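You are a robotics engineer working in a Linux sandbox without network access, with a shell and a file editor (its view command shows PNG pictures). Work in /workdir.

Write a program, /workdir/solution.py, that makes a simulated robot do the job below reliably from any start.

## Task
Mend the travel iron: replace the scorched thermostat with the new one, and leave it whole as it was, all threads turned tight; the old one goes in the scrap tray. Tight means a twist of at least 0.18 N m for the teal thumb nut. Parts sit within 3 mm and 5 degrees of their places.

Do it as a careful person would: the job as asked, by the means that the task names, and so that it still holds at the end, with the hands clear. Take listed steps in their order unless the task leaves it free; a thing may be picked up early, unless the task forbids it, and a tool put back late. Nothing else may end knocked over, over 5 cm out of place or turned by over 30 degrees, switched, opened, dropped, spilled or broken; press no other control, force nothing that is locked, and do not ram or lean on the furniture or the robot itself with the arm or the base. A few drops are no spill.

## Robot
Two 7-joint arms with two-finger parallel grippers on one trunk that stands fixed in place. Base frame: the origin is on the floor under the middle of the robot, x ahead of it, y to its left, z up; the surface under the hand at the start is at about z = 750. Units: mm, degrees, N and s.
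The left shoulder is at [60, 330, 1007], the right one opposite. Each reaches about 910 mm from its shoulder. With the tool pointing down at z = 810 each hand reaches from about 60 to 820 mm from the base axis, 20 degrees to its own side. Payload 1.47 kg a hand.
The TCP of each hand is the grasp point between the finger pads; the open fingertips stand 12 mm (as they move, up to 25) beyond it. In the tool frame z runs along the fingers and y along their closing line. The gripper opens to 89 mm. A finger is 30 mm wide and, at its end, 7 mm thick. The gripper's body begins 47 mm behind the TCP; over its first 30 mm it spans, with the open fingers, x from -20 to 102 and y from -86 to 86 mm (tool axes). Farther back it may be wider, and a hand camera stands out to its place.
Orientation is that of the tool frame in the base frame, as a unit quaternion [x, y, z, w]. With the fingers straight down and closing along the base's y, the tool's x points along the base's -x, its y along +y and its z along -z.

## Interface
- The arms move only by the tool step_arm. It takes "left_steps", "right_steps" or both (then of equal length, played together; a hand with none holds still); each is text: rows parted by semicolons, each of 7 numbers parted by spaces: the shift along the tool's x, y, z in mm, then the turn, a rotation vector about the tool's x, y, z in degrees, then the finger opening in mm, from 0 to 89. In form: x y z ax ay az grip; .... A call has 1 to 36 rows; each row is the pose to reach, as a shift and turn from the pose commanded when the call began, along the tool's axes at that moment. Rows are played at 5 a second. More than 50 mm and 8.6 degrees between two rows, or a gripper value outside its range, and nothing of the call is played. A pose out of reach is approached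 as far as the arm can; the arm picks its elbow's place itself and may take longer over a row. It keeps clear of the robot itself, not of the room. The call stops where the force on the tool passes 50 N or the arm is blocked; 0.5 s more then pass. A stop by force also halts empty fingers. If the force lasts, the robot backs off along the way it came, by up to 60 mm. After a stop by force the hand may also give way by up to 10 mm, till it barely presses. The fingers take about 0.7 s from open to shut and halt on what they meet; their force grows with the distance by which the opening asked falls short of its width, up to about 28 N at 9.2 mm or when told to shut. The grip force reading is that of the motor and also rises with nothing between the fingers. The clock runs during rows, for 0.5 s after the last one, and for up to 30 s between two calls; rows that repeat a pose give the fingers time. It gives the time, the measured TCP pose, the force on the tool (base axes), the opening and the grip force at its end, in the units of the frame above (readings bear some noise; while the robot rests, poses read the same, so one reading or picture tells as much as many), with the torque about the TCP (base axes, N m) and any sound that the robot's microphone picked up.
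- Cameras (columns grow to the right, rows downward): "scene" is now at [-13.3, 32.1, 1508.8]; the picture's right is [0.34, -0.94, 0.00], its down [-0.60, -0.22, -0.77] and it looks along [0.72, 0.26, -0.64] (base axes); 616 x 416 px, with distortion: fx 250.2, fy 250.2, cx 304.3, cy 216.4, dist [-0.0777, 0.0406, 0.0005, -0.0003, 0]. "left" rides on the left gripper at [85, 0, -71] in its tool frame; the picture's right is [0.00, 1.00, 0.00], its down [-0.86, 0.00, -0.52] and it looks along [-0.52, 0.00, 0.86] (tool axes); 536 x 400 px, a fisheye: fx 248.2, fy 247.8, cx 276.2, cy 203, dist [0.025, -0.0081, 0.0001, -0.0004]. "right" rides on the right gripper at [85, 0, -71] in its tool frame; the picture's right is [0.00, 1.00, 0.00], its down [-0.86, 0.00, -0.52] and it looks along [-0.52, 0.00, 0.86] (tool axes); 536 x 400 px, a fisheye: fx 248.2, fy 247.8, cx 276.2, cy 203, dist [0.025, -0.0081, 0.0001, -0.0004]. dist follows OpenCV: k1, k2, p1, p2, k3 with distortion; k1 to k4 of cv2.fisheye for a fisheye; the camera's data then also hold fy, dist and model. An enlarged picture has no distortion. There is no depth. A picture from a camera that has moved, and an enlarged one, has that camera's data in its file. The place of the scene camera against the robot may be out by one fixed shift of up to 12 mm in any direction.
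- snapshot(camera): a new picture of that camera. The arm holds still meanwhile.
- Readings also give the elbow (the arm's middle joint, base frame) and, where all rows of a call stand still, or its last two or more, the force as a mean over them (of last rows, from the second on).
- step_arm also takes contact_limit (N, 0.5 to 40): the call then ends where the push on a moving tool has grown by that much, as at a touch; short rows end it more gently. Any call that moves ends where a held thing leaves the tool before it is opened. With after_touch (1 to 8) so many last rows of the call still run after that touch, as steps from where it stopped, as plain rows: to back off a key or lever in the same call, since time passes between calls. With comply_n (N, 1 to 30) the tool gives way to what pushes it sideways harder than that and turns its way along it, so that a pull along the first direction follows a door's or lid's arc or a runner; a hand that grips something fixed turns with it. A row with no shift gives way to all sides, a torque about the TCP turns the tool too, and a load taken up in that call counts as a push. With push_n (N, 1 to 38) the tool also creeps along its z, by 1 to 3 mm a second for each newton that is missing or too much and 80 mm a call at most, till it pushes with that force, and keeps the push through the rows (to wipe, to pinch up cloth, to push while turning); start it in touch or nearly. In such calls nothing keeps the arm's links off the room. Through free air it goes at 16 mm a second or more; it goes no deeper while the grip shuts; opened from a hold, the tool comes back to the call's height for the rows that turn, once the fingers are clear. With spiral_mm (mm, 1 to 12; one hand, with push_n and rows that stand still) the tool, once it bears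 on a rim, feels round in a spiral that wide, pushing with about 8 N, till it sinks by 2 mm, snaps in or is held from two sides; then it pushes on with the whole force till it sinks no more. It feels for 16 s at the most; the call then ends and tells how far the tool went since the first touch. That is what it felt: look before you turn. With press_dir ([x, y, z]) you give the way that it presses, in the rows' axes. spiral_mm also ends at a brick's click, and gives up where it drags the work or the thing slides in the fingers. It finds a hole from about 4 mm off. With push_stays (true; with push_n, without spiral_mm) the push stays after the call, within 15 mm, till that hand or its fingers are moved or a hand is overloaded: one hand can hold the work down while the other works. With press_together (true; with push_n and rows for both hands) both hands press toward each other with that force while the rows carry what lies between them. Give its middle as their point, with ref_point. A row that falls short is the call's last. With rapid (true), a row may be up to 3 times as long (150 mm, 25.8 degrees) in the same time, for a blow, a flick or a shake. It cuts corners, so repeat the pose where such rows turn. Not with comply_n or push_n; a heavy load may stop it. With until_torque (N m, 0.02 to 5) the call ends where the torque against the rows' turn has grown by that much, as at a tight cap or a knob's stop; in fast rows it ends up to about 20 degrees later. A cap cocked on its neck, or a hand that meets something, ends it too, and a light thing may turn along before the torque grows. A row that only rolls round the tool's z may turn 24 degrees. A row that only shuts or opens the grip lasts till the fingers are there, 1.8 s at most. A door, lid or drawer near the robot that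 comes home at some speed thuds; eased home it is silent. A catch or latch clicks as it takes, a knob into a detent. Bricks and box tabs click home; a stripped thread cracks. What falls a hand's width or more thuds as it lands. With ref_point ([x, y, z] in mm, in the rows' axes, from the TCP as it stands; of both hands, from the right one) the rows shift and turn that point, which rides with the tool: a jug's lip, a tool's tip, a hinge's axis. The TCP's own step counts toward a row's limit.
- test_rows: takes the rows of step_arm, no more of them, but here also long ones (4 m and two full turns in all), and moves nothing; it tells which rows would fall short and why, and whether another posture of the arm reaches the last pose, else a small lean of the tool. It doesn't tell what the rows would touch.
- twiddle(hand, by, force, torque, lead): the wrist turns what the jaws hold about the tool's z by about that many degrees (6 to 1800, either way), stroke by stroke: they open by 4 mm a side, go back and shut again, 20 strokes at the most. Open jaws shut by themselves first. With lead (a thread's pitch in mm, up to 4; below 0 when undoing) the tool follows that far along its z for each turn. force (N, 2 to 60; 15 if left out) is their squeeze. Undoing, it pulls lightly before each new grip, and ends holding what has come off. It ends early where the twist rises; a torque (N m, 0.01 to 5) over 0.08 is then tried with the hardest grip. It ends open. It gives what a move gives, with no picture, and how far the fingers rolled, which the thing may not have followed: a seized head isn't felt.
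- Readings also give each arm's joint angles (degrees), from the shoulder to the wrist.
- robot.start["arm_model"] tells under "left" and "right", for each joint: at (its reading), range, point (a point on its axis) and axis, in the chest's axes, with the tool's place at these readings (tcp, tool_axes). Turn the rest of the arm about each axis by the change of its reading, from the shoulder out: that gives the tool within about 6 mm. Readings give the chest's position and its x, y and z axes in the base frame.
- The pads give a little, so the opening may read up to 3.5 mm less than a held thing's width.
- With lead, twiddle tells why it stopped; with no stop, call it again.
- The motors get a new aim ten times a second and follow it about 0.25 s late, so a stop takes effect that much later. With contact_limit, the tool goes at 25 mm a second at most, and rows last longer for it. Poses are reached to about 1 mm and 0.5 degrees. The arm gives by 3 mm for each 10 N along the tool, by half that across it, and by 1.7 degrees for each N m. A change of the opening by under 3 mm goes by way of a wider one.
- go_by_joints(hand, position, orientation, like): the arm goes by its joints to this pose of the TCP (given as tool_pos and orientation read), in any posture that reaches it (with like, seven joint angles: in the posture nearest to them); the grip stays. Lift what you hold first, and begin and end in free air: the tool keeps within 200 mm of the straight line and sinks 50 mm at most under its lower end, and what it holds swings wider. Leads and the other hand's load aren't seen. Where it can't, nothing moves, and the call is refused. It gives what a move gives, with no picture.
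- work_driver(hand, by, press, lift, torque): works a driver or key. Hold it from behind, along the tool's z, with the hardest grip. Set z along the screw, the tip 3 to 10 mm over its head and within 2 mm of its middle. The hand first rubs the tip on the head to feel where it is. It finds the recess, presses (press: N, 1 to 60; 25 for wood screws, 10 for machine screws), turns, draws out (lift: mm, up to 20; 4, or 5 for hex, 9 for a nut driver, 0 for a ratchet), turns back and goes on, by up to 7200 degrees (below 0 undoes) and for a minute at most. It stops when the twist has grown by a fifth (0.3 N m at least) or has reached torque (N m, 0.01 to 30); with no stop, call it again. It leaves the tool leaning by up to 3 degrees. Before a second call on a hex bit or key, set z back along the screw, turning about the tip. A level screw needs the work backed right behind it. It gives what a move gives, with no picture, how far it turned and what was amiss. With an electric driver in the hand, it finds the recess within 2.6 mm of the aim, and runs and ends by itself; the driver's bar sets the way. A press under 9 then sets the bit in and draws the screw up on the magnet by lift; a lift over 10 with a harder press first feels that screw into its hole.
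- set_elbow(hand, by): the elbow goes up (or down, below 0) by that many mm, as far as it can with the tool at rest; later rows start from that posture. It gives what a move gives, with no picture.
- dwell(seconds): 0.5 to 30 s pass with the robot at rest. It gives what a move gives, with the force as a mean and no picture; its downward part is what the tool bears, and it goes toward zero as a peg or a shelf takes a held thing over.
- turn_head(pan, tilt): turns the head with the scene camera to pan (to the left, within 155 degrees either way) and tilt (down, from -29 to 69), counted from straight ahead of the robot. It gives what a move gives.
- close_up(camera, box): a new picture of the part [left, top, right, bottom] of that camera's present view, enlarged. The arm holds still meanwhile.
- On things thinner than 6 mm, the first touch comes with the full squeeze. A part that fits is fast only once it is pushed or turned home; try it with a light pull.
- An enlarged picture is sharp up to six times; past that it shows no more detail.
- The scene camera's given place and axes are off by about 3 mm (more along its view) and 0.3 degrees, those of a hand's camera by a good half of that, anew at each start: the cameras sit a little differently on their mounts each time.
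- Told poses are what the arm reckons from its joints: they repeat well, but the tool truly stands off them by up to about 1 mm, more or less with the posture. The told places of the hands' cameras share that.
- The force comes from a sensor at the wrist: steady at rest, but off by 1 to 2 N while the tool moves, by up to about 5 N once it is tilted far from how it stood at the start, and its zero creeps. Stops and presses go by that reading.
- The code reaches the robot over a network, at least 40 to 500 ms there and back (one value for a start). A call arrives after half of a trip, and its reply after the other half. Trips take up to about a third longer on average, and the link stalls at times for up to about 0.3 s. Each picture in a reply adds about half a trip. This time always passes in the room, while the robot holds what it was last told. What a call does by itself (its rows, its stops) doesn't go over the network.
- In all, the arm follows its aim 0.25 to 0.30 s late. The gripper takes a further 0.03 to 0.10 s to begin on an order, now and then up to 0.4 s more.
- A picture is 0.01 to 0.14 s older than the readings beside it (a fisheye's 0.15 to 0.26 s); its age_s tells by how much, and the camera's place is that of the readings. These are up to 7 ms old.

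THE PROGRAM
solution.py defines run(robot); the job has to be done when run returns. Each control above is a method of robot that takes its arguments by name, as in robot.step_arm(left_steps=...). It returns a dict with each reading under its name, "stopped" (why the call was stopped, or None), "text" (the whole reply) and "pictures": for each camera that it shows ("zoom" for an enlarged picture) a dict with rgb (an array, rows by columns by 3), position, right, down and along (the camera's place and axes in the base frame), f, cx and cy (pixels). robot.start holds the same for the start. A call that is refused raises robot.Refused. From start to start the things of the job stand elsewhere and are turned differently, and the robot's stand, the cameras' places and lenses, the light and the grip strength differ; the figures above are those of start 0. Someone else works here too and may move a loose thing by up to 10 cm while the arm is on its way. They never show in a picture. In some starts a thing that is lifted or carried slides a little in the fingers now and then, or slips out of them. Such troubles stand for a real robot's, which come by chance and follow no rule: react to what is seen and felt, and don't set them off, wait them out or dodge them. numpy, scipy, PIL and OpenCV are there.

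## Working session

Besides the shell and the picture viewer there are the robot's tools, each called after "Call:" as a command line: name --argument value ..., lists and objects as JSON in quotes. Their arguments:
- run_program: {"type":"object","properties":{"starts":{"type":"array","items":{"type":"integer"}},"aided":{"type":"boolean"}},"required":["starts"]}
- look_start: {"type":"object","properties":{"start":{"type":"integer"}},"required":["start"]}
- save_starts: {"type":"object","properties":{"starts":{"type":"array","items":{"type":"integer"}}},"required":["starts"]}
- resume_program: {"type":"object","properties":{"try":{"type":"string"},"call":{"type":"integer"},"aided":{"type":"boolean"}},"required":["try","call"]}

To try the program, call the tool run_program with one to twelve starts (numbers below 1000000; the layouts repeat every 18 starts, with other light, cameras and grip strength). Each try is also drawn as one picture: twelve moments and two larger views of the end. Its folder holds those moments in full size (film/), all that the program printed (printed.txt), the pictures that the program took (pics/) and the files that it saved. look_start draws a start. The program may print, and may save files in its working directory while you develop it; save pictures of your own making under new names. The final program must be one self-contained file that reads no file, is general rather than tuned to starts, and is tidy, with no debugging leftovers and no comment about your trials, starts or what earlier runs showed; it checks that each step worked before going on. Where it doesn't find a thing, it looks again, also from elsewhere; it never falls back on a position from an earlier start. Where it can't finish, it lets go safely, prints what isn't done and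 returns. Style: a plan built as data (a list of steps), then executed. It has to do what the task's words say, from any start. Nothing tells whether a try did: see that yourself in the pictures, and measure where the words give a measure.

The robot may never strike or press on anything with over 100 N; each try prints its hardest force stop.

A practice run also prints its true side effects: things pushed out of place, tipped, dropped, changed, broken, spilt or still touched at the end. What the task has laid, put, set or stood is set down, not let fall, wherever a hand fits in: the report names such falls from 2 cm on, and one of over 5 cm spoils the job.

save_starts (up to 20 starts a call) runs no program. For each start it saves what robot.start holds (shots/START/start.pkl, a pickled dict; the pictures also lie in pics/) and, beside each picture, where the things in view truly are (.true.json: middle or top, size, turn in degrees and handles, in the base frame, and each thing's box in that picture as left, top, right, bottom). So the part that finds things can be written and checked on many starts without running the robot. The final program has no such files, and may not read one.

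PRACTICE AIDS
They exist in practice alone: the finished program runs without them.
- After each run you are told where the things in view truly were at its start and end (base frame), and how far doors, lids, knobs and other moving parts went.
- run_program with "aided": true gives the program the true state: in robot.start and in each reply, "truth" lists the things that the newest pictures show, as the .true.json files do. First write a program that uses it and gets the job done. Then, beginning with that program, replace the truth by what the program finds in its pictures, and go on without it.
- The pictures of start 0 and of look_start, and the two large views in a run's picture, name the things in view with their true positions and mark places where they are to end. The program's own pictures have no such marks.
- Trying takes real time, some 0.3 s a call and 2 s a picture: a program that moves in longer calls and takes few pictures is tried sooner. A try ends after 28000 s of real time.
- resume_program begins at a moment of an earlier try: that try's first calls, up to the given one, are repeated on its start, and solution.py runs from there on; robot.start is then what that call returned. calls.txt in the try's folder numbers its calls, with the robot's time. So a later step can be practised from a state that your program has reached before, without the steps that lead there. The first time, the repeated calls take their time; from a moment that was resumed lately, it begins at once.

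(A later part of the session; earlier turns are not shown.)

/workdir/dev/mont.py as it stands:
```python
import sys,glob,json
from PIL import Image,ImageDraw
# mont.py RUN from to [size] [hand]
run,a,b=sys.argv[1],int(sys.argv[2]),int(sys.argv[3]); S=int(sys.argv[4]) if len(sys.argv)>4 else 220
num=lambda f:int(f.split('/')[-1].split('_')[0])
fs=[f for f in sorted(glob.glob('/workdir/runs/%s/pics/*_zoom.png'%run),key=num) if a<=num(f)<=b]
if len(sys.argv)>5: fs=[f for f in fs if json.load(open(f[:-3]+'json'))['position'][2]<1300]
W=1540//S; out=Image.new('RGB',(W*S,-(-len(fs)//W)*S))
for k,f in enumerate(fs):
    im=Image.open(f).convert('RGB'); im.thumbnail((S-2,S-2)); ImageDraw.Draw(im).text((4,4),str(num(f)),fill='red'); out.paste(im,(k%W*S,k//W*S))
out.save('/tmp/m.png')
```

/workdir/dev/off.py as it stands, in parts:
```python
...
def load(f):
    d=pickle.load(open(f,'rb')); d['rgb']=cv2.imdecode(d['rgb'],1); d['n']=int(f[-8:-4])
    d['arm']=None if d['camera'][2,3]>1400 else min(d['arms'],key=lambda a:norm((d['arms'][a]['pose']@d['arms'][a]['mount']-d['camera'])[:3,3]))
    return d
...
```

Call:
run_program --starts '[212,213,214,215,216,217,218,219,220,221,222,223]'

```text
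start 212: the program ran to its end; ended at 993 s after 441 calls; force stops 0; side effects: none; picture: runs/030_start212/film.png
truly, at the start (base frame, mm): new thermostat middle [516.0, -154.0, 770.0], turned 113.0 degrees; teal iron skirt middle [543.0, 202.0, 780.0], turned -90.0 degrees; grey heat wheel middle [543.0, 180.0, 805.0], turned -90.0 degrees; blue water tank middle [543.0, 243.0, 814.0], turned -90.0 degrees; white iron handle middle [543.0, 183.0, 828.0], turned -90.0 degrees; teal thumb nut middle [543.0, 232.0, 867.0], turned -90.0 degrees; scrap tray top [663.0, -50.0, 754.0], turned -90.0 degrees; iron soleplate middle [543.0, 202.0, 813.0], turned -90.0 degrees
truly, at the end (base frame, mm): new thermostat middle [543.0, 180.0, 790.0], turned 90.0 degrees; teal iron skirt middle [543.0, 203.0, 780.0], turned -90.0 degrees; grey heat wheel middle [544.0, 180.0, 805.0], turned -89.0 degrees; blue water tank middle [542.0, 243.0, 814.0], turned -89.0 degrees; white iron handle middle [543.0, 183.0, 828.0], turned -90.0 degrees; teal thumb nut middle [543.0, 233.0, 867.0], turned 46.0 degrees; scorched thermostat middle [663.0, -36.0, 774.0], turned -90.0 degrees; scrap tray top [663.0, -50.0, 754.0], turned -90.0 degrees
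The iron is mended.

start 213: the program ran to its end; ended at 1227 s after 475 calls; force stops 0; side effects: none; picture: runs/030_start213/film.png
truly, at the start (base frame, mm): new thermostat middle [543.0, -115.0, 770.0], turned -48.0 degrees; teal iron skirt middle [543.0, 52.0, 780.0], turned -90.0 degrees; grey heat wheel middle [543.0, 30.0, 805.0], turned -90.0 degrees; blue water tank middle [543.0, 93.0, 814.0], turned -90.0 degrees; white iron handle middle [543.0, 33.0, 828.0], turned -90.0 degrees; teal thumb nut middle [543.0, 82.0, 867.0], turned -90.0 degrees; scrap tray top [663.0, -200.0, 754.0], turned -90.0 degrees; iron soleplate middle [543.0, 52.0, 813.0], turned -90.0 degrees
truly, at the end (base frame, mm): new thermostat middle [544.0, 29.0, 790.0], turned -89.0 degrees; teal iron skirt middle [543.0, 51.0, 780.0], turned -89.0 degrees; grey heat wheel middle [544.0, 29.0, 805.0], turned -88.0 degrees; blue water tank middle [542.0, 93.0, 814.0], turned -89.0 degrees; white iron handle middle [543.0, 33.0, 828.0], turned -88.0 degrees; teal thumb nut middle [542.0, 82.0, 867.0], turned 41.0 degrees; scorched thermostat middle [663.0, -201.0, 774.0], turned -90.0 degrees; scrap tray top [663.0, -200.0, 754.0], turned -90.0 degrees
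The iron is mended.

start 214: the program ran to its end; ended at 1163 s after 586 calls; force stops 0; side effects: none; picture: runs/030_start214/film.png
truly, at the start (base frame, mm): new thermostat middle [667.0, -65.0, 770.0], turned 113.0 degrees; teal iron skirt middle [693.0, 102.0, 780.0], turned -90.0 degrees; grey heat wheel middle [693.0, 80.0, 805.0], turned -90.0 degrees; blue water tank middle [693.0, 143.0, 814.0], turned -90.0 degrees; white iron handle middle [693.0, 83.0, 828.0], turned -90.0 degrees; teal thumb nut middle [693.0, 132.0, 867.0], turned -90.0 degrees; scrap tray top [536.0, -33.0, 754.0], turned -16.0 degrees; scrap tray middle [536.0, -33.0, 762.0], turned -16.0 degrees
truly, at the end (base frame, mm): new thermostat middle [694.0, 79.0, 790.0], turned 91.0 degrees; teal iron skirt middle [693.0, 101.0, 780.0], turned -89.0 degrees; grey heat wheel middle [695.0, 79.0, 805.0], turned -89.0 degrees; blue water tank middle [692.0, 142.0, 814.0], turned -89.0 degrees; white iron handle middle [693.0, 82.0, 828.0], turned -89.0 degrees; teal thumb nut middle [693.0, 132.0, 867.0], turned 11.0 degrees; scorched thermostat middle [537.0, -34.0, 774.0], turned -106.0 degrees; scrap tray top [536.0, -33.0, 754.0], turned -16.0 degrees
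Trying again: the left arm stopped on its way: stopped in row 20 (left hand): the held thing left the tool; the commanded pose is now the measured one.
Trying again: the thumb nut is not where it should be.
The iron is mended.

start 215: the program ran to its end; ended at 1454 s after 591 calls; force stops 0; side effects: none; picture: runs/030_start215/film.png
truly, at the start (base frame, mm): new thermostat middle [655.0, 124.0, 770.0], turned 55.0 degrees; teal iron skirt middle [543.0, 102.0, 780.0], turned -90.0 degrees; grey heat wheel middle [543.0, 80.0, 805.0], turned -90.0 degrees; blue water tank middle [543.0, 143.0, 814.0], turned -90.0 degrees; white iron handle middle [543.0, 83.0, 828.0], turned -90.0 degrees; teal thumb nut middle [543.0, 132.0, 867.0], turned -90.0 degrees; scrap tray top [430.0, -183.0, 754.0], turned 139.0 degrees; scrap tray middle [430.0, -183.0, 762.0], turned 139.0 degrees; iron soleplate middle [543.0, 102.0, 813.0], turned -90.0 degrees; leaflet middle [793.0, -30.0, 883.0], turned -88.0 degrees
truly, at the end (base frame, mm): new thermostat middle [544.0, 79.0, 790.0], turned 91.0 degrees; teal iron skirt middle [543.0, 102.0, 780.0], turned -89.0 degrees; grey heat wheel middle [544.0, 79.0, 805.0], turned -89.0 degrees; blue water tank middle [542.0, 143.0, 814.0], turned -88.0 degrees; white iron handle middle [543.0, 83.0, 828.0], turned -88.0 degrees; teal thumb nut middle [542.0, 132.0, 867.0], turned 96.0 degrees; scorched thermostat middle [431.0, -184.0, 774.0], turned -131.0 degrees; scrap tray top [430.0, -183.0, 754.0], turned 139.0 degrees
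Trying again: the left arm stopped on its way: stopped in row 10 (left hand): the held thing left the tool; the commanded pose is now the measured one.
Trying again: the left arm stopped on its way: stopped in row 20 (left hand): the held thing left the tool; the commanded pose is now the measured one.
The iron is mended.

start 216: the program ran to its end; ended at 1159 s after 532 calls; force stops 0; side effects: none; picture: runs/030_start216/film.png
truly, at the start (base frame, mm): new thermostat middle [461.0, -129.0, 770.0], turned 174.0 degrees; teal iron skirt middle [643.0, 152.0, 780.0], turned -90.0 degrees; grey heat wheel middle [643.0, 130.0, 805.0], turned -90.0 degrees; blue water tank middle [643.0, 193.0, 814.0], turned -90.0 degrees; white iron handle middle [643.0, 133.0, 828.0], turned -90.0 degrees; teal thumb nut middle [643.0, 182.0, 867.0], turned -90.0 degrees; scrap tray top [562.0, -122.0, 754.0], turned -2.0 degrees; scrap tray middle [562.0, -122.0, 762.0], turned -2.0 degrees
truly, at the end (base frame, mm): new thermostat middle [644.0, 129.0, 790.0], turned 91.0 degrees; teal iron skirt middle [642.0, 152.0, 780.0], turned -89.0 degrees; grey heat wheel middle [643.0, 129.0, 805.0], turned -91.0 degrees; blue water tank middle [642.0, 193.0, 814.0], turned -89.0 degrees; white iron handle middle [643.0, 133.0, 828.0], turned -89.0 degrees; teal thumb nut middle [642.0, 181.0, 867.0], turned 44.0 degrees; scorched thermostat middle [563.0, -123.0, 774.0], turned -92.0 degrees; scrap tray top [562.0, -122.0, 754.0], turned -2.0 degrees
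Trying again: the heat wheel slipped out of the fingers.
Trying again: the left arm stopped on its way: stopped in row 11 (left hand): the held thing left the tool; the commanded pose is now the measured one.
The iron is mended.

start 217: the program ran to its end; ended at 1110 s after 520 calls; force stops 0; side effects: none; picture: runs/030_start217/film.png
truly, at the start (base frame, mm): new thermostat middle [583.0, 71.0, 770.0], turned 122.0 degrees; teal iron skirt middle [743.0, 202.0, 780.0], turned -90.0 degrees; grey heat wheel middle [743.0, 180.0, 805.0], turned -90.0 degrees; blue water tank middle [743.0, 243.0, 814.0], turned -90.0 degrees; white iron handle middle [743.0, 183.0, 828.0], turned -90.0 degrees; teal thumb nut middle [743.0, 232.0, 867.0], turned -90.0 degrees; scrap tray top [768.0, -19.0, 754.0], turned 123.0 degrees
truly, at the end (base frame, mm): new thermostat middle [744.0, 180.0, 790.0], turned 90.0 degrees; teal iron skirt middle [743.0, 202.0, 780.0], turned -90.0 degrees; grey heat wheel middle [744.0, 180.0, 805.0], turned -89.0 degrees; blue water tank middle [743.0, 243.0, 814.0], turned -90.0 degrees; white iron handle middle [743.0, 183.0, 828.0], turned -90.0 degrees; teal thumb nut middle [743.0, 232.0, 867.0], turned 32.0 degrees; scorched thermostat middle [761.0, -7.0, 774.0], turned -27.0 degrees; scrap tray top [768.0, -19.0, 754.0], turned 123.0 degrees
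Trying again: the left arm stopped on its way: stopped in row 12 (left hand): the held thing left the tool; the commanded pose is now the measured one.
The iron is mended.

start 218: the program ran to its end; ended at 1014 s after 479 calls; force stops 0; side effects: none; picture: runs/030_start218/film.png
truly, at the start (base frame, mm): new thermostat middle [591.0, -13.0, 770.0], turned 118.0 degrees; teal iron skirt middle [693.0, 202.0, 780.0], turned -90.0 degrees; grey heat wheel middle [693.0, 180.0, 805.0], turned -90.0 degrees; blue water tank middle [693.0, 243.0, 814.0], turned -90.0 degrees; white iron handle middle [693.0, 183.0, 828.0], turned -90.0 degrees; teal thumb nut middle [693.0, 232.0, 867.0], turned -90.0 degrees; scrap tray top [714.0, 13.0, 754.0], turned -158.0 degrees; iron soleplate middle [693.0, 202.0, 813.0], turned -90.0 degrees
truly, at the end (base frame, mm): new thermostat middle [694.0, 180.0, 790.0], turned 91.0 degrees; teal iron skirt middle [693.0, 202.0, 780.0], turned -89.0 degrees; grey heat wheel middle [694.0, 180.0, 805.0], turned -89.0 degrees; blue water tank middle [692.0, 243.0, 814.0], turned -89.0 degrees; white iron handle middle [693.0, 183.0, 828.0], turned -89.0 degrees; teal thumb nut middle [693.0, 233.0, 867.0], turned 43.0 degrees; scorched thermostat middle [701.0, 7.0, 774.0], turned -68.0 degrees; scrap tray top [714.0, 13.0, 754.0], turned -158.0 degrees
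Trying again: the left arm stopped on its way: stopped in row 11 (left hand): the held thing left the tool; the commanded pose is now the measured one.
The iron is mended.

start 219: the program ran to its end; ended at 1139 s after 507 calls; force stops 0; side effects: none; picture: runs/030_start219/film.png
truly, at the start (base frame, mm): new thermostat middle [657.0, -37.0, 770.0], turned 79.0 degrees; teal iron skirt middle [643.0, 152.0, 780.0], turned -90.0 degrees; grey heat wheel middle [643.0, 130.0, 805.0], turned -90.0 degrees; blue water tank middle [643.0, 193.0, 814.0], turned -90.0 degrees; white iron handle middle [643.0, 133.0, 828.0], turned -90.0 degrees; teal thumb nut middle [643.0, 182.0, 867.0], turned -90.0 degrees; scrap tray top [763.0, -100.0, 754.0], turned -90.0 degrees; iron soleplate middle [643.0, 152.0, 813.0], turned -90.0 degrees
truly, at the end (base frame, mm): new thermostat middle [644.0, 132.0, 790.0], turned 91.0 degrees; teal iron skirt middle [644.0, 154.0, 780.0], turned -89.0 degrees; grey heat wheel middle [645.0, 132.0, 805.0], turned -89.0 degrees; blue water tank middle [643.0, 195.0, 814.0], turned -89.0 degrees; white iron handle middle [644.0, 135.0, 828.0], turned -89.0 degrees; teal thumb nut middle [643.0, 184.0, 867.0], turned 39.0 degrees; scorched thermostat middle [763.0, -101.0, 774.0], turned 0.0 degrees; scrap tray top [763.0, -100.0, 754.0], turned -90.0 degrees
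The iron is mended.

start 220: the program ran to its end; ended at 1149 s after 523 calls; force stops 0; side effects: none; picture: runs/030_start220/film.png
truly, at the start (base frame, mm): new thermostat middle [698.0, -103.0, 770.0], turned -28.0 degrees; teal iron skirt middle [693.0, 152.0, 780.0], turned -90.0 degrees; grey heat wheel middle [693.0, 130.0, 805.0], turned -90.0 degrees; blue water tank middle [693.0, 193.0, 814.0], turned -90.0 degrees; white iron handle middle [693.0, 133.0, 828.0], turned -90.0 degrees; teal thumb nut middle [693.0, 182.0, 867.0], turned -90.0 degrees; scrap tray top [586.0, -123.0, 754.0], turned -120.0 degrees; iron soleplate middle [693.0, 152.0, 813.0], turned -90.0 degrees; scrap tray middle [586.0, -123.0, 762.0], turned -120.0 degrees
truly, at the end (base frame, mm): new thermostat middle [693.0, 129.0, 790.0], turned -91.0 degrees; teal iron skirt middle [693.0, 151.0, 780.0], turned -91.0 degrees; grey heat wheel middle [694.0, 129.0, 805.0], turned -91.0 degrees; blue water tank middle [694.0, 192.0, 814.0], turned -90.0 degrees; white iron handle middle [693.0, 132.0, 828.0], turned -90.0 degrees; teal thumb nut middle [693.0, 181.0, 867.0], turned 40.0 degrees; scorched thermostat middle [586.0, -124.0, 774.0], turned -31.0 degrees; scrap tray top [586.0, -123.0, 754.0], turned -120.0 degrees
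The iron is mended.

start 221: the program ran to its end; ended at 1172 s after 572 calls; force stops 0; side effects: none; picture: runs/030_start221/film.png
truly, at the start (base frame, mm): new thermostat middle [426.0, 11.0, 770.0], turned 42.0 degrees; teal iron skirt middle [593.0, 202.0, 780.0], turned -90.0 degrees; grey heat wheel middle [593.0, 180.0, 805.0], turned -90.0 degrees; blue water tank middle [593.0, 243.0, 814.0], turned -90.0 degrees; white iron handle middle [593.0, 183.0, 828.0], turned -90.0 degrees; teal thumb nut middle [593.0, 232.0, 867.0], turned -90.0 degrees; scrap tray top [529.0, -90.0, 754.0], turned 99.0 degrees; scrap tray middle [529.0, -90.0, 762.0], turned 99.0 degrees; iron soleplate middle [593.0, 202.0, 813.0], turned -90.0 degrees
truly, at the end (base frame, mm): new thermostat middle [594.0, 181.0, 790.0], turned 91.0 degrees; teal iron skirt middle [593.0, 203.0, 780.0], turned -89.0 degrees; grey heat wheel middle [594.0, 181.0, 805.0], turned -87.0 degrees; blue water tank middle [592.0, 244.0, 814.0], turned -88.0 degrees; white iron handle middle [593.0, 184.0, 828.0], turned -88.0 degrees; teal thumb nut middle [592.0, 233.0, 867.0], turned 49.0 degrees; scorched thermostat middle [530.0, -91.0, 774.0], turned -81.0 degrees; scrap tray top [529.0, -90.0, 754.0], turned 99.0 degrees
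Trying again: the water tank sticks 62 mm over its seat.
The iron is mended.

start 222: the program ran to its end; ended at 1022 s after 491 calls; force stops 0; side effects: none; picture: runs/030_start222/film.png
truly, at the start (base frame, mm): new thermostat middle [624.0, -52.0, 770.0], turned 168.0 degrees; teal iron skirt middle [643.0, 102.0, 780.0], turned -90.0 degrees; grey heat wheel middle [643.0, 80.0, 805.0], turned -90.0 degrees; blue water tank middle [643.0, 143.0, 814.0], turned -90.0 degrees; white iron handle middle [643.0, 83.0, 828.0], turned -90.0 degrees; teal thumb nut middle [643.0, 132.0, 867.0], turned -90.0 degrees; scrap tray top [650.0, -153.0, 754.0], turned 93.0 degrees; iron soleplate middle [643.0, 102.0, 813.0], turned -90.0 degrees
truly, at the end (base frame, mm): new thermostat middle [644.0, 79.0, 790.0], turned 91.0 degrees; teal iron skirt middle [643.0, 102.0, 780.0], turned -89.0 degrees; grey heat wheel middle [644.0, 79.0, 805.0], turned -88.0 degrees; blue water tank middle [641.0, 142.0, 814.0], turned -87.0 degrees; white iron handle middle [643.0, 82.0, 828.0], turned -88.0 degrees; teal thumb nut middle [642.0, 132.0, 867.0], turned 40.0 degrees; scorched thermostat middle [651.0, -152.0, 774.0], turned -87.0 degrees; scrap tray top [650.0, -153.0, 754.0], turned 93.0 degrees
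Trying again: the skirt is not where it should be.
The iron is mended.

start 223: the program ran to its end; ended at 1101 s after 507 calls; force stops 0; side effects: none; picture: runs/030_start223/film.png
truly, at the start (base frame, mm): new thermostat middle [618.0, 34.0, 770.0], turned -56.0 degrees; teal iron skirt middle [593.0, 202.0, 780.0], turned -90.0 degrees; grey heat wheel middle [593.0, 180.0, 805.0], turned -90.0 degrees; blue water tank middle [593.0, 243.0, 814.0], turned -90.0 degrees; white iron handle middle [593.0, 183.0, 828.0], turned -90.0 degrees; teal thumb nut middle [593.0, 232.0, 867.0], turned -90.0 degrees; scrap tray top [713.0, -50.0, 754.0], turned -90.0 degrees
truly, at the end (base frame, mm): new thermostat middle [594.0, 180.0, 790.0], turned -89.0 degrees; teal iron skirt middle [593.0, 202.0, 780.0], turned -89.0 degrees; grey heat wheel middle [594.0, 180.0, 805.0], turned -88.0 degrees; blue water tank middle [592.0, 243.0, 814.0], turned -89.0 degrees; white iron handle middle [593.0, 183.0, 828.0], turned -88.0 degrees; teal thumb nut middle [592.0, 232.0, 867.0], turned 26.0 degrees; scorched thermostat middle [713.0, -66.0, 774.0], turned -90.0 degrees; scrap tray top [713.0, -50.0, 754.0], turned -90.0 degrees
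The iron is mended.
```

```bash
cd /workdir; grep -c twiddle runs/030_*/calls.txt; ls runs/030_start221/pics | grep png | sed 's/_zoom.png//' | tr '\n' ' '; python dev/mont.py 030_start221 340 500 256 hand && cp /tmp/m.png /tmp/m221.png; python dev/mont.py 030_start215 60 600 140 hand && cp /tmp/m.png /tmp/m215.png
```

```text
runs/030_start212/calls.txt:11
runs/030_start213/calls.txt:11
runs/030_start214/calls.txt:11
runs/030_start215/calls.txt:11
runs/030_start216/calls.txt:11
runs/030_start217/calls.txt:11
runs/030_start218/calls.txt:11
runs/030_start219/calls.txt:11
runs/030_start220/calls.txt:11
runs/030_start221/calls.txt:11
runs/030_start222/calls.txt:11
runs/030_start223/calls.txt:11
000_left.png 000_right.png 000_scene.png 005_scene.png 006 007 008 015 018 021 028 033 038 043 044 045 046 047 055 069 075 082 088 095 102 112 118 127 132 140 145 153 158 168 173 184 189 196 202 209 215 218 225 231 238 245 250 262 264 269 281 285 302 304 309 316 322 333 335 340 348 353 360 364 368 372 377 381 385 389 393 397 401 405 409 413 430 431 432 433 434 435 440 445 449 455 460 468 472 479 483 492 494 501 510 516 528 530 535 546 551 558 563 567 571 575 601 603 607 611 612 613 
```

View /tmp/m221.png

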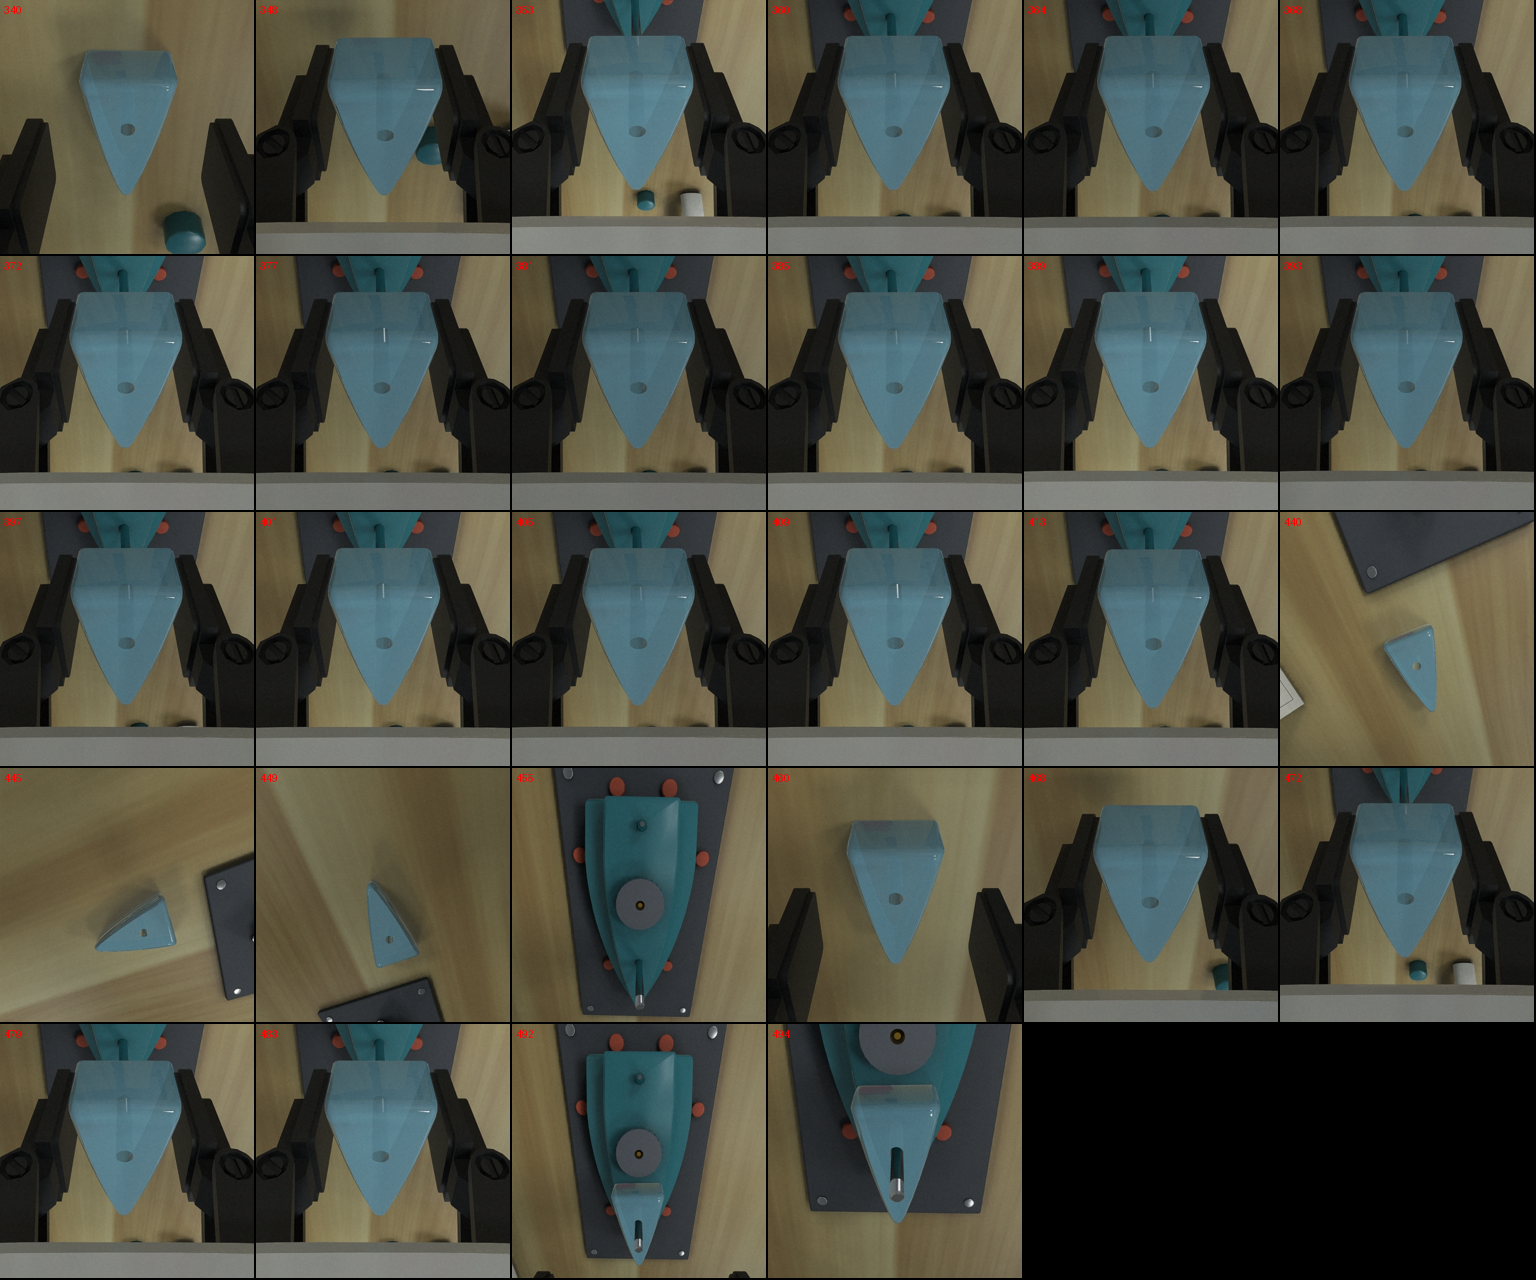

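View /tmp/m215.png

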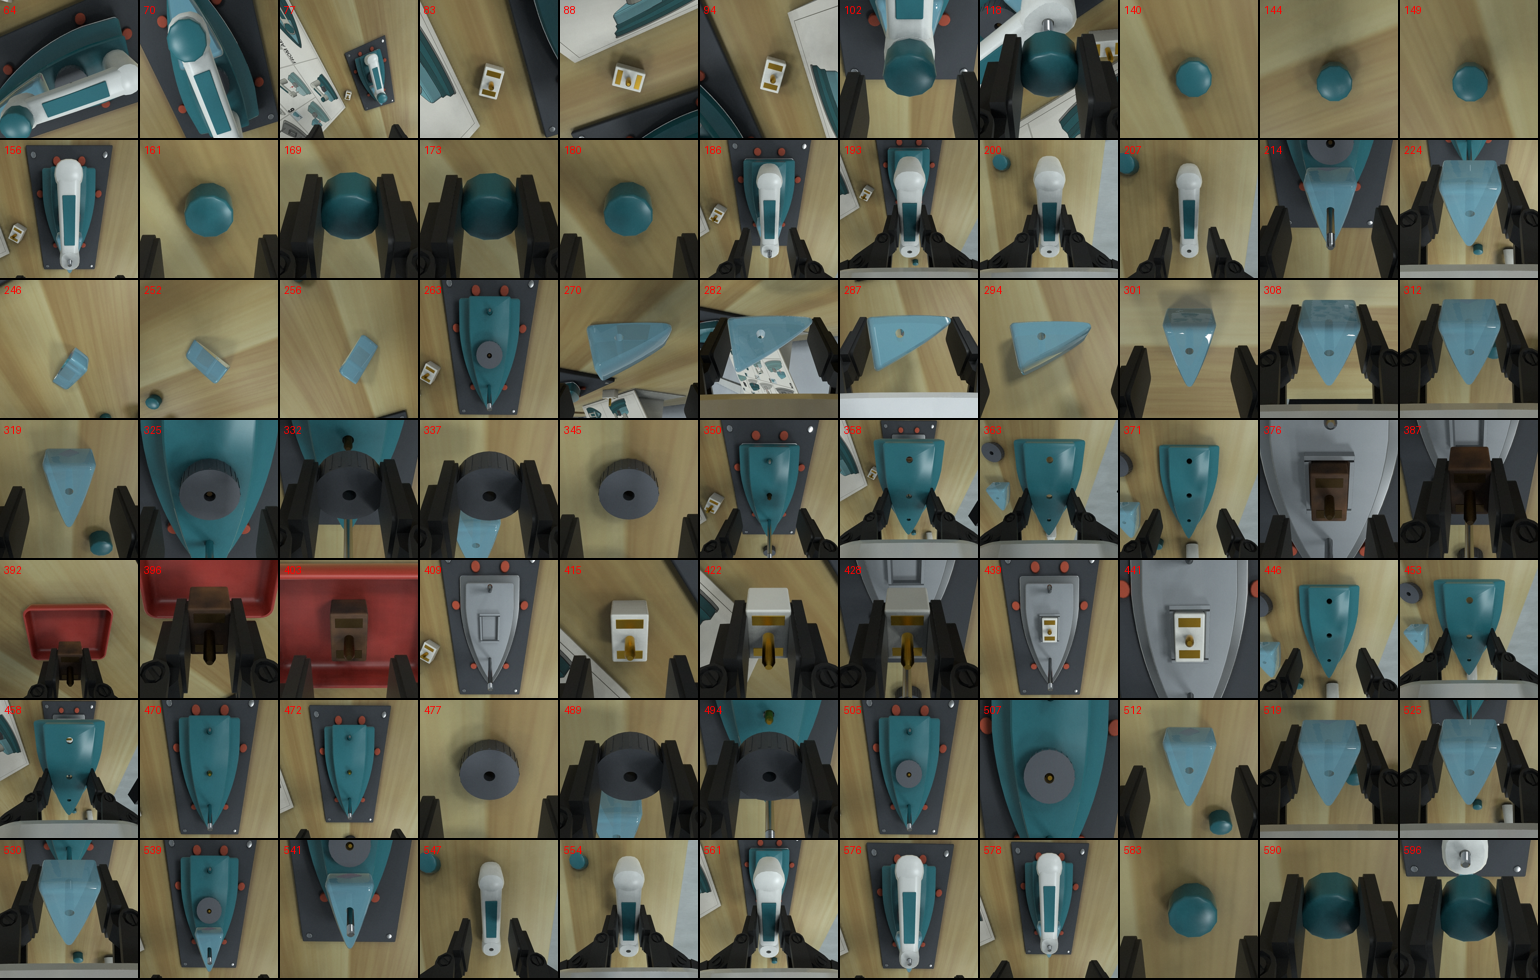

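```bash
cd /workdir && cat > dev/catches.py <<'E'
"""per try: runs of hand pictures taken over the iron at (nearly) the same place = nudges"""
import glob,json,sys,collections,numpy as np
tot=collections.Counter()
for d in sorted(sum([glob.glob('/workdir/runs/%s_*'%r) for r in sys.argv[1:]],[])):
    fs=sorted(glob.glob(d+'/pics/*_zoom.json'),key=lambda f:int(f.split('/')[-1].split('_')[0]))
    P=[(int(f.split('/')[-1].split('_')[0]),np.array(json.load(open(f))['position']),json.load(open(f))['f']) for f in fs]
    out=[];k=1
    while k<len(P):
        n,p,f=P[k]; m,q,g=P[k-1]
        if p[2]<1200 and np.hypot(*(p-q)[:2])<12 and q[2]-p[2]>12 and abs(f/g-1)<0.12 and n-m<14:
            c=1
            while k+c<len(P) and np.hypot(*(P[k+c][1]-p)[:2])<12 and abs(P[k+c][2]/f-1)<0.12: c+=1
            out.append((n,round(f),[round(q[2]-P[k+i][1][2]) for i in range(c)])); k+=c
        k+=1
    print(d[-12:],out)
E
python dev/catches.py 024 025 029 030; sed -n '/^class Arm/,/^# -----/p' solution.py
```

```text
024_start100 [(264, 860, [60])]
024_start101 []
024_start102 [(406, 602, [22, 33])]
024_start103 [(468, 585, [32, 32, 32, 32, 33]), (525, 372, [34])]
024_start104 [(256, 836, [60]), (395, 380, [32]), (431, 1018, [27])]
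024_start105 []
024_start106 [(356, 316, [60]), (428, 596, [32, 32]), (473, 373, [22]), (508, 999, [28, 27])]
024_start107 [(567, 317, [63]), (633, 590, [32, 32]), (711, 992, [28])]
024_start108 [(293, 312, [53])]
024_start109 [(332, 815, [61]), (428, 592, [32, 32, 33, 33]), (510, 1001, [26, 26])]
024_start110 [(432, 1011, [29])]
024_start111 [(365, 303, [62]), (439, 580, [32, 32]), (515, 971, [27, 28])]
025_start112 [(455, 371, [33]), (494, 995, [27])]
025_start113 [(140, 589, [52]), (369, 588, [32, 32, 32, 32, 32]), (424, 370, [33, 34])]
025_start114 [(444, 375, [34]), (483, 1006, [28])]
025_start115 [(450, 366, [23, 33, 34, 34])]
025_start116 []
025_start117 [(433, 590, [32, 32, 33, 33, 33, 33, 33, 32])]
025_start118 [(477, 375, [37])]
025_start119 []
025_start120 []
025_start121 [(81, 1107, [12]), (356, 313, [64]), (468, 370, [36])]
025_start122 [(381, 584, [33, 33, 34]), (427, 366, [35, 34, 34, 35, 35, 35, 36])]
025_start123 [(459, 1006, [27])]
029_start200 [(290, 321, [64]), (432, 1003, [28])]
029_start201 [(414, 322, [63])]
029_start202 [(533, 990, [30])]
029_start203 []
029_start204 []
029_start205 [(354, 311, [64]), (460, 365, [35])]
029_start206 [(504, 598, [33])]
029_start207 [(421, 593, [33, 33])]
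029_start208 [(352, 587, [32]), (422, 992, [27])]
029_start209 [(402, 589, [32, 32, 33, 33, 33, 33, 33]), (494, 987, [28, 29])]
029_start210 [(421, 870, [50, 50, 50, 50, 50, 50, 50, 50, 50, 50, 50, 50, 50, 50]), (614, 376, [34, 34, 34, 34])]
029_start211 [(351, 308, [62])]
030_start212 []
030_start213 [(396, 596, [34]), (433, 374, [32, 33]), (476, 1010, [29, 29])]
030_start214 [(377, 837, [60]), (513, 382, [34])]
030_start215 [(530, 591, [32]), (601, 1005, [29])]
030_start216 [(177, 886, [35])]
030_start217 [(502, 991, [28])]
030_start218 [(334, 315, [64, 62]), (473, 995, [28, 28])]
030_start219 [(458, 361, [34])]
030_start220 [(504, 1005, [29])]
030_start221 [(360, 596, [33, 33, 33, 34, 33, 33, 33, 33, 34, 34, 33, 34, 34, 34]), (479, 594, [32, 32]), (558, 1012, [27, 27, 27, 26, 27])]
030_start222 []
030_start223 [(358, 312, [63, 118]), (467, 371, [37, 36])]
class Arm:
    """One arm with its gripper and camera."""

    def __init__(self, robot, name):
        self.robot, self.name = robot, name
        self.side = 1 if name == "left" else -1
        self.shoulder = np.array([60, 330 * self.side, 1007])
        self.aside = shift(430, 660 * self.side, 1010) @ turn(z=110 * self.side) @ DOWNWARD
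        self.camera = Camera(robot, name)
        self.mount, self.calibrated = MOUNT, False
        self.bias = np.eye(4)  # what its readings lack to agree with the other arm's
        self.load = self.hold = None  # the thing held and its pose in the tool frame
        self.read(robot.start)
        self.aim, self.opening = self.pose, min(self.width, 89)

    def read(self, reply):
        self.pose = self.bias @ shift(*reply[self.name + "_tool_pos"])
        self.pose[:3, :3] = Rotation.from_quat(reply[self.name + "_orientation"]).as_matrix()
        self.width = reply[self.name + "_width"]
        self.force = np.array(reply[self.name + "_wrist_force"])
        forearm, wrist, hand = reply[self.name + "_joint angles"][4:]
        self.turned_over = abs(forearm) > 75 or wrist < 10
        rolled = self.side * (forearm + hand)
        self.roll = rolled + wrap(self.roll_at(self.pose) - rolled)
        return reply

    def reckon(self, share):
        """Rows count from the commanded pose: move the notion of it toward the reading."""
        error = six_of(inv(self.aim) @ self.pose)
        self.aim = self.aim @ nudge(np.r_[error[:3] * share, error[3:] * (norm(error[3:]) > 0.4)])

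    def bearing(self, pose):
        return heading(pose[:3, 3] - self.shoulder)

    def roll_at(self, pose):
        """How far the hand is rolled against the arm in this pose."""
        return wrap(heading((swing(pose[:3, 2], -UP) @ pose)[:3, 0]) - self.bearing(pose))

    def wrist_at(self, pose):
        """About where the wrist's joints stand in this pose: the forearm's twist, the bend and the hand's twist."""
        reach = apply(pose, (0, 0, -247)) - self.shoulder
        droop = np.degrees(np.arccos(np.clip(1 - self.spare_reach(pose) / 647, 0, 1)))
        forearm = apply(turn(*unit(np.cross(UP, reach)) * droop), reach)
        return (angle(np.cross(forearm, -UP), np.cross(forearm, pose[:3, 2])),
                angle(forearm, pose[:3, 2]), heading(forearm @ pose[:3, :3]))

    def spare_reach(self, pose):
        """How much farther the arm could stretch in this pose."""
        x, y, z = apply(inv(pose), self.shoulder)
        return 647 - np.hypot(np.hypot(x, y) - 76, z + 247)

    def lifted(self, pose, by):
        """The pose raised by that much, or by as much of it as the arm can reach."""
        ups = [raised(pose, height) for height in np.arange(by, 0, -2)]
        return next((up for up in ups if self.spare_reach(up) > -1), pose)

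    def raise_elbow(self):
        """Go aside, into the posture that reaches farthest."""
        like = [-self.side * self.bearing(self.aside), 10, 0, 105, 0, 65, self.side * self.roll_at(self.aside)]
        self.read(self.robot.go_by_joints(
            hand=self.name, position=self.aside[:3, 3].tolist(), like=[float(v) for v in like],
            orientation=Rotation.from_matrix(self.aside[:3, :3]).as_quat().tolist()))
        self.aim = self.bias @ self.aside

    def between(self, start, end, stride):
        """Poses along the straight way, turning the way that the last joint allows."""
        lean = swing(start[:3, 2], end[:3, 2])
        twist = -six_of(inv(lean @ start) @ end)[5]
        roll = self.roll + twist - wrap(self.bearing(end) - self.bearing(start))
        if abs(twist) > 20:
            twist += wrap(roll) - roll
        way, lean = end[:3, 3] - start[:3, 3], six_of(lean)[3:]
        count = int(max(norm(way) / stride, np.hypot(twist, norm(lean)) / 7)) + 1
        return [shift(*way * t) @ about(start[:3, 3], turn(*lean * t)) @ start @ turn(z=-twist * t)
                for t in np.arange(1, count + 1) / count]

    def play(self, poses, **options):
        """Play poses as rows; gives why that stopped early, or None."""
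        for first in range(0, len(poses), 20):
            rows = [np.r_[six_of(inv(self.aim) @ pose), self.opening] for pose in poses[first:first + 20]]
            text = "; ".join(" ".join(f"{v:.2f}" for v in row) for row in rows)
            reply = self.read(self.robot.step_arm(**{self.name + "_steps": text}, **options))
            if reply["stopped"] or "out of reach" in reply["text"]:
                self.reckon(1.0)
                return reply["stopped"] or "out of reach"
            self.aim = self.aim @ nudge(rows[-1][:6])
        return None

    def go(self, *stops, stride):
        legs = zip((self.aim, *stops), stops)
        stopped = self.play([pose for start, end in legs for pose in self.between(start, end, stride)])
        if stopped:
            raise Mishap(f"the {self.name} arm stopped on its way: {stopped}")

    def feel(self, target, limit):
        """Creep toward the target; tells whether it met something."""
        return bool(self.play(self.between(self.aim, target, 4), contact_limit=limit))

    def rest(self):
        self.play([self.aim])
        if norm(self.force) < 5:
            self.reckon(np.clip(norm(self.aim[:3, 3] - self.pose[:3, 3]) - 0.2, 0.2, 1))

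    def settle(self, target):
        """Go there as exactly as the arm can."""
        for _ in range(3):
            self.go(target, stride=10)
            self.rest()
            if norm(self.pose[:3, 3] - target[:3, 3]) < 0.7:
                break

    def grip(self, opening):
        self.opening = min(opening, 89)
        self.play([self.aim])

    def twiddle(self, **how):
        reply = self.read(self.robot.twiddle(hand=self.name, **how))
        self.reckon(1.0)
        self.opening = 0 if reply[self.name + "_grasp_force"] > 5 else self.width
        return reply

    def look(self, points, margin=3):
        """An enlarged picture of these points."""
        self.rest()
        view = self.camera.view(self.pose @ self.mount, points, margin)
        return view.behind([(hand_shape(round(self.width), False), self.pose)])

    def finger_sights(self):
        """Pictures of both fingers at several openings: (view, finger's pose in the tool frame)."""
        sights = []
        for opening in (20, 50, 89):
            self.grip(opening)
            tip = fingertip(self.width)
            view = self.look(apply(self.pose, block([-15, 15], [-55, 55], [tip - 25, tip])), 4)
            view.blockers = [(Shape([block([-16, 16], [-70, 70], [-50, tip - 26])], spacing=50), self.pose)]
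            sights += [(view, turn(z=yaw) @ shift(0, self.width / 2, tip)) for yaw in (0, 180)]
        return sights


# ---------------------------------------------------------------- what lies where
```

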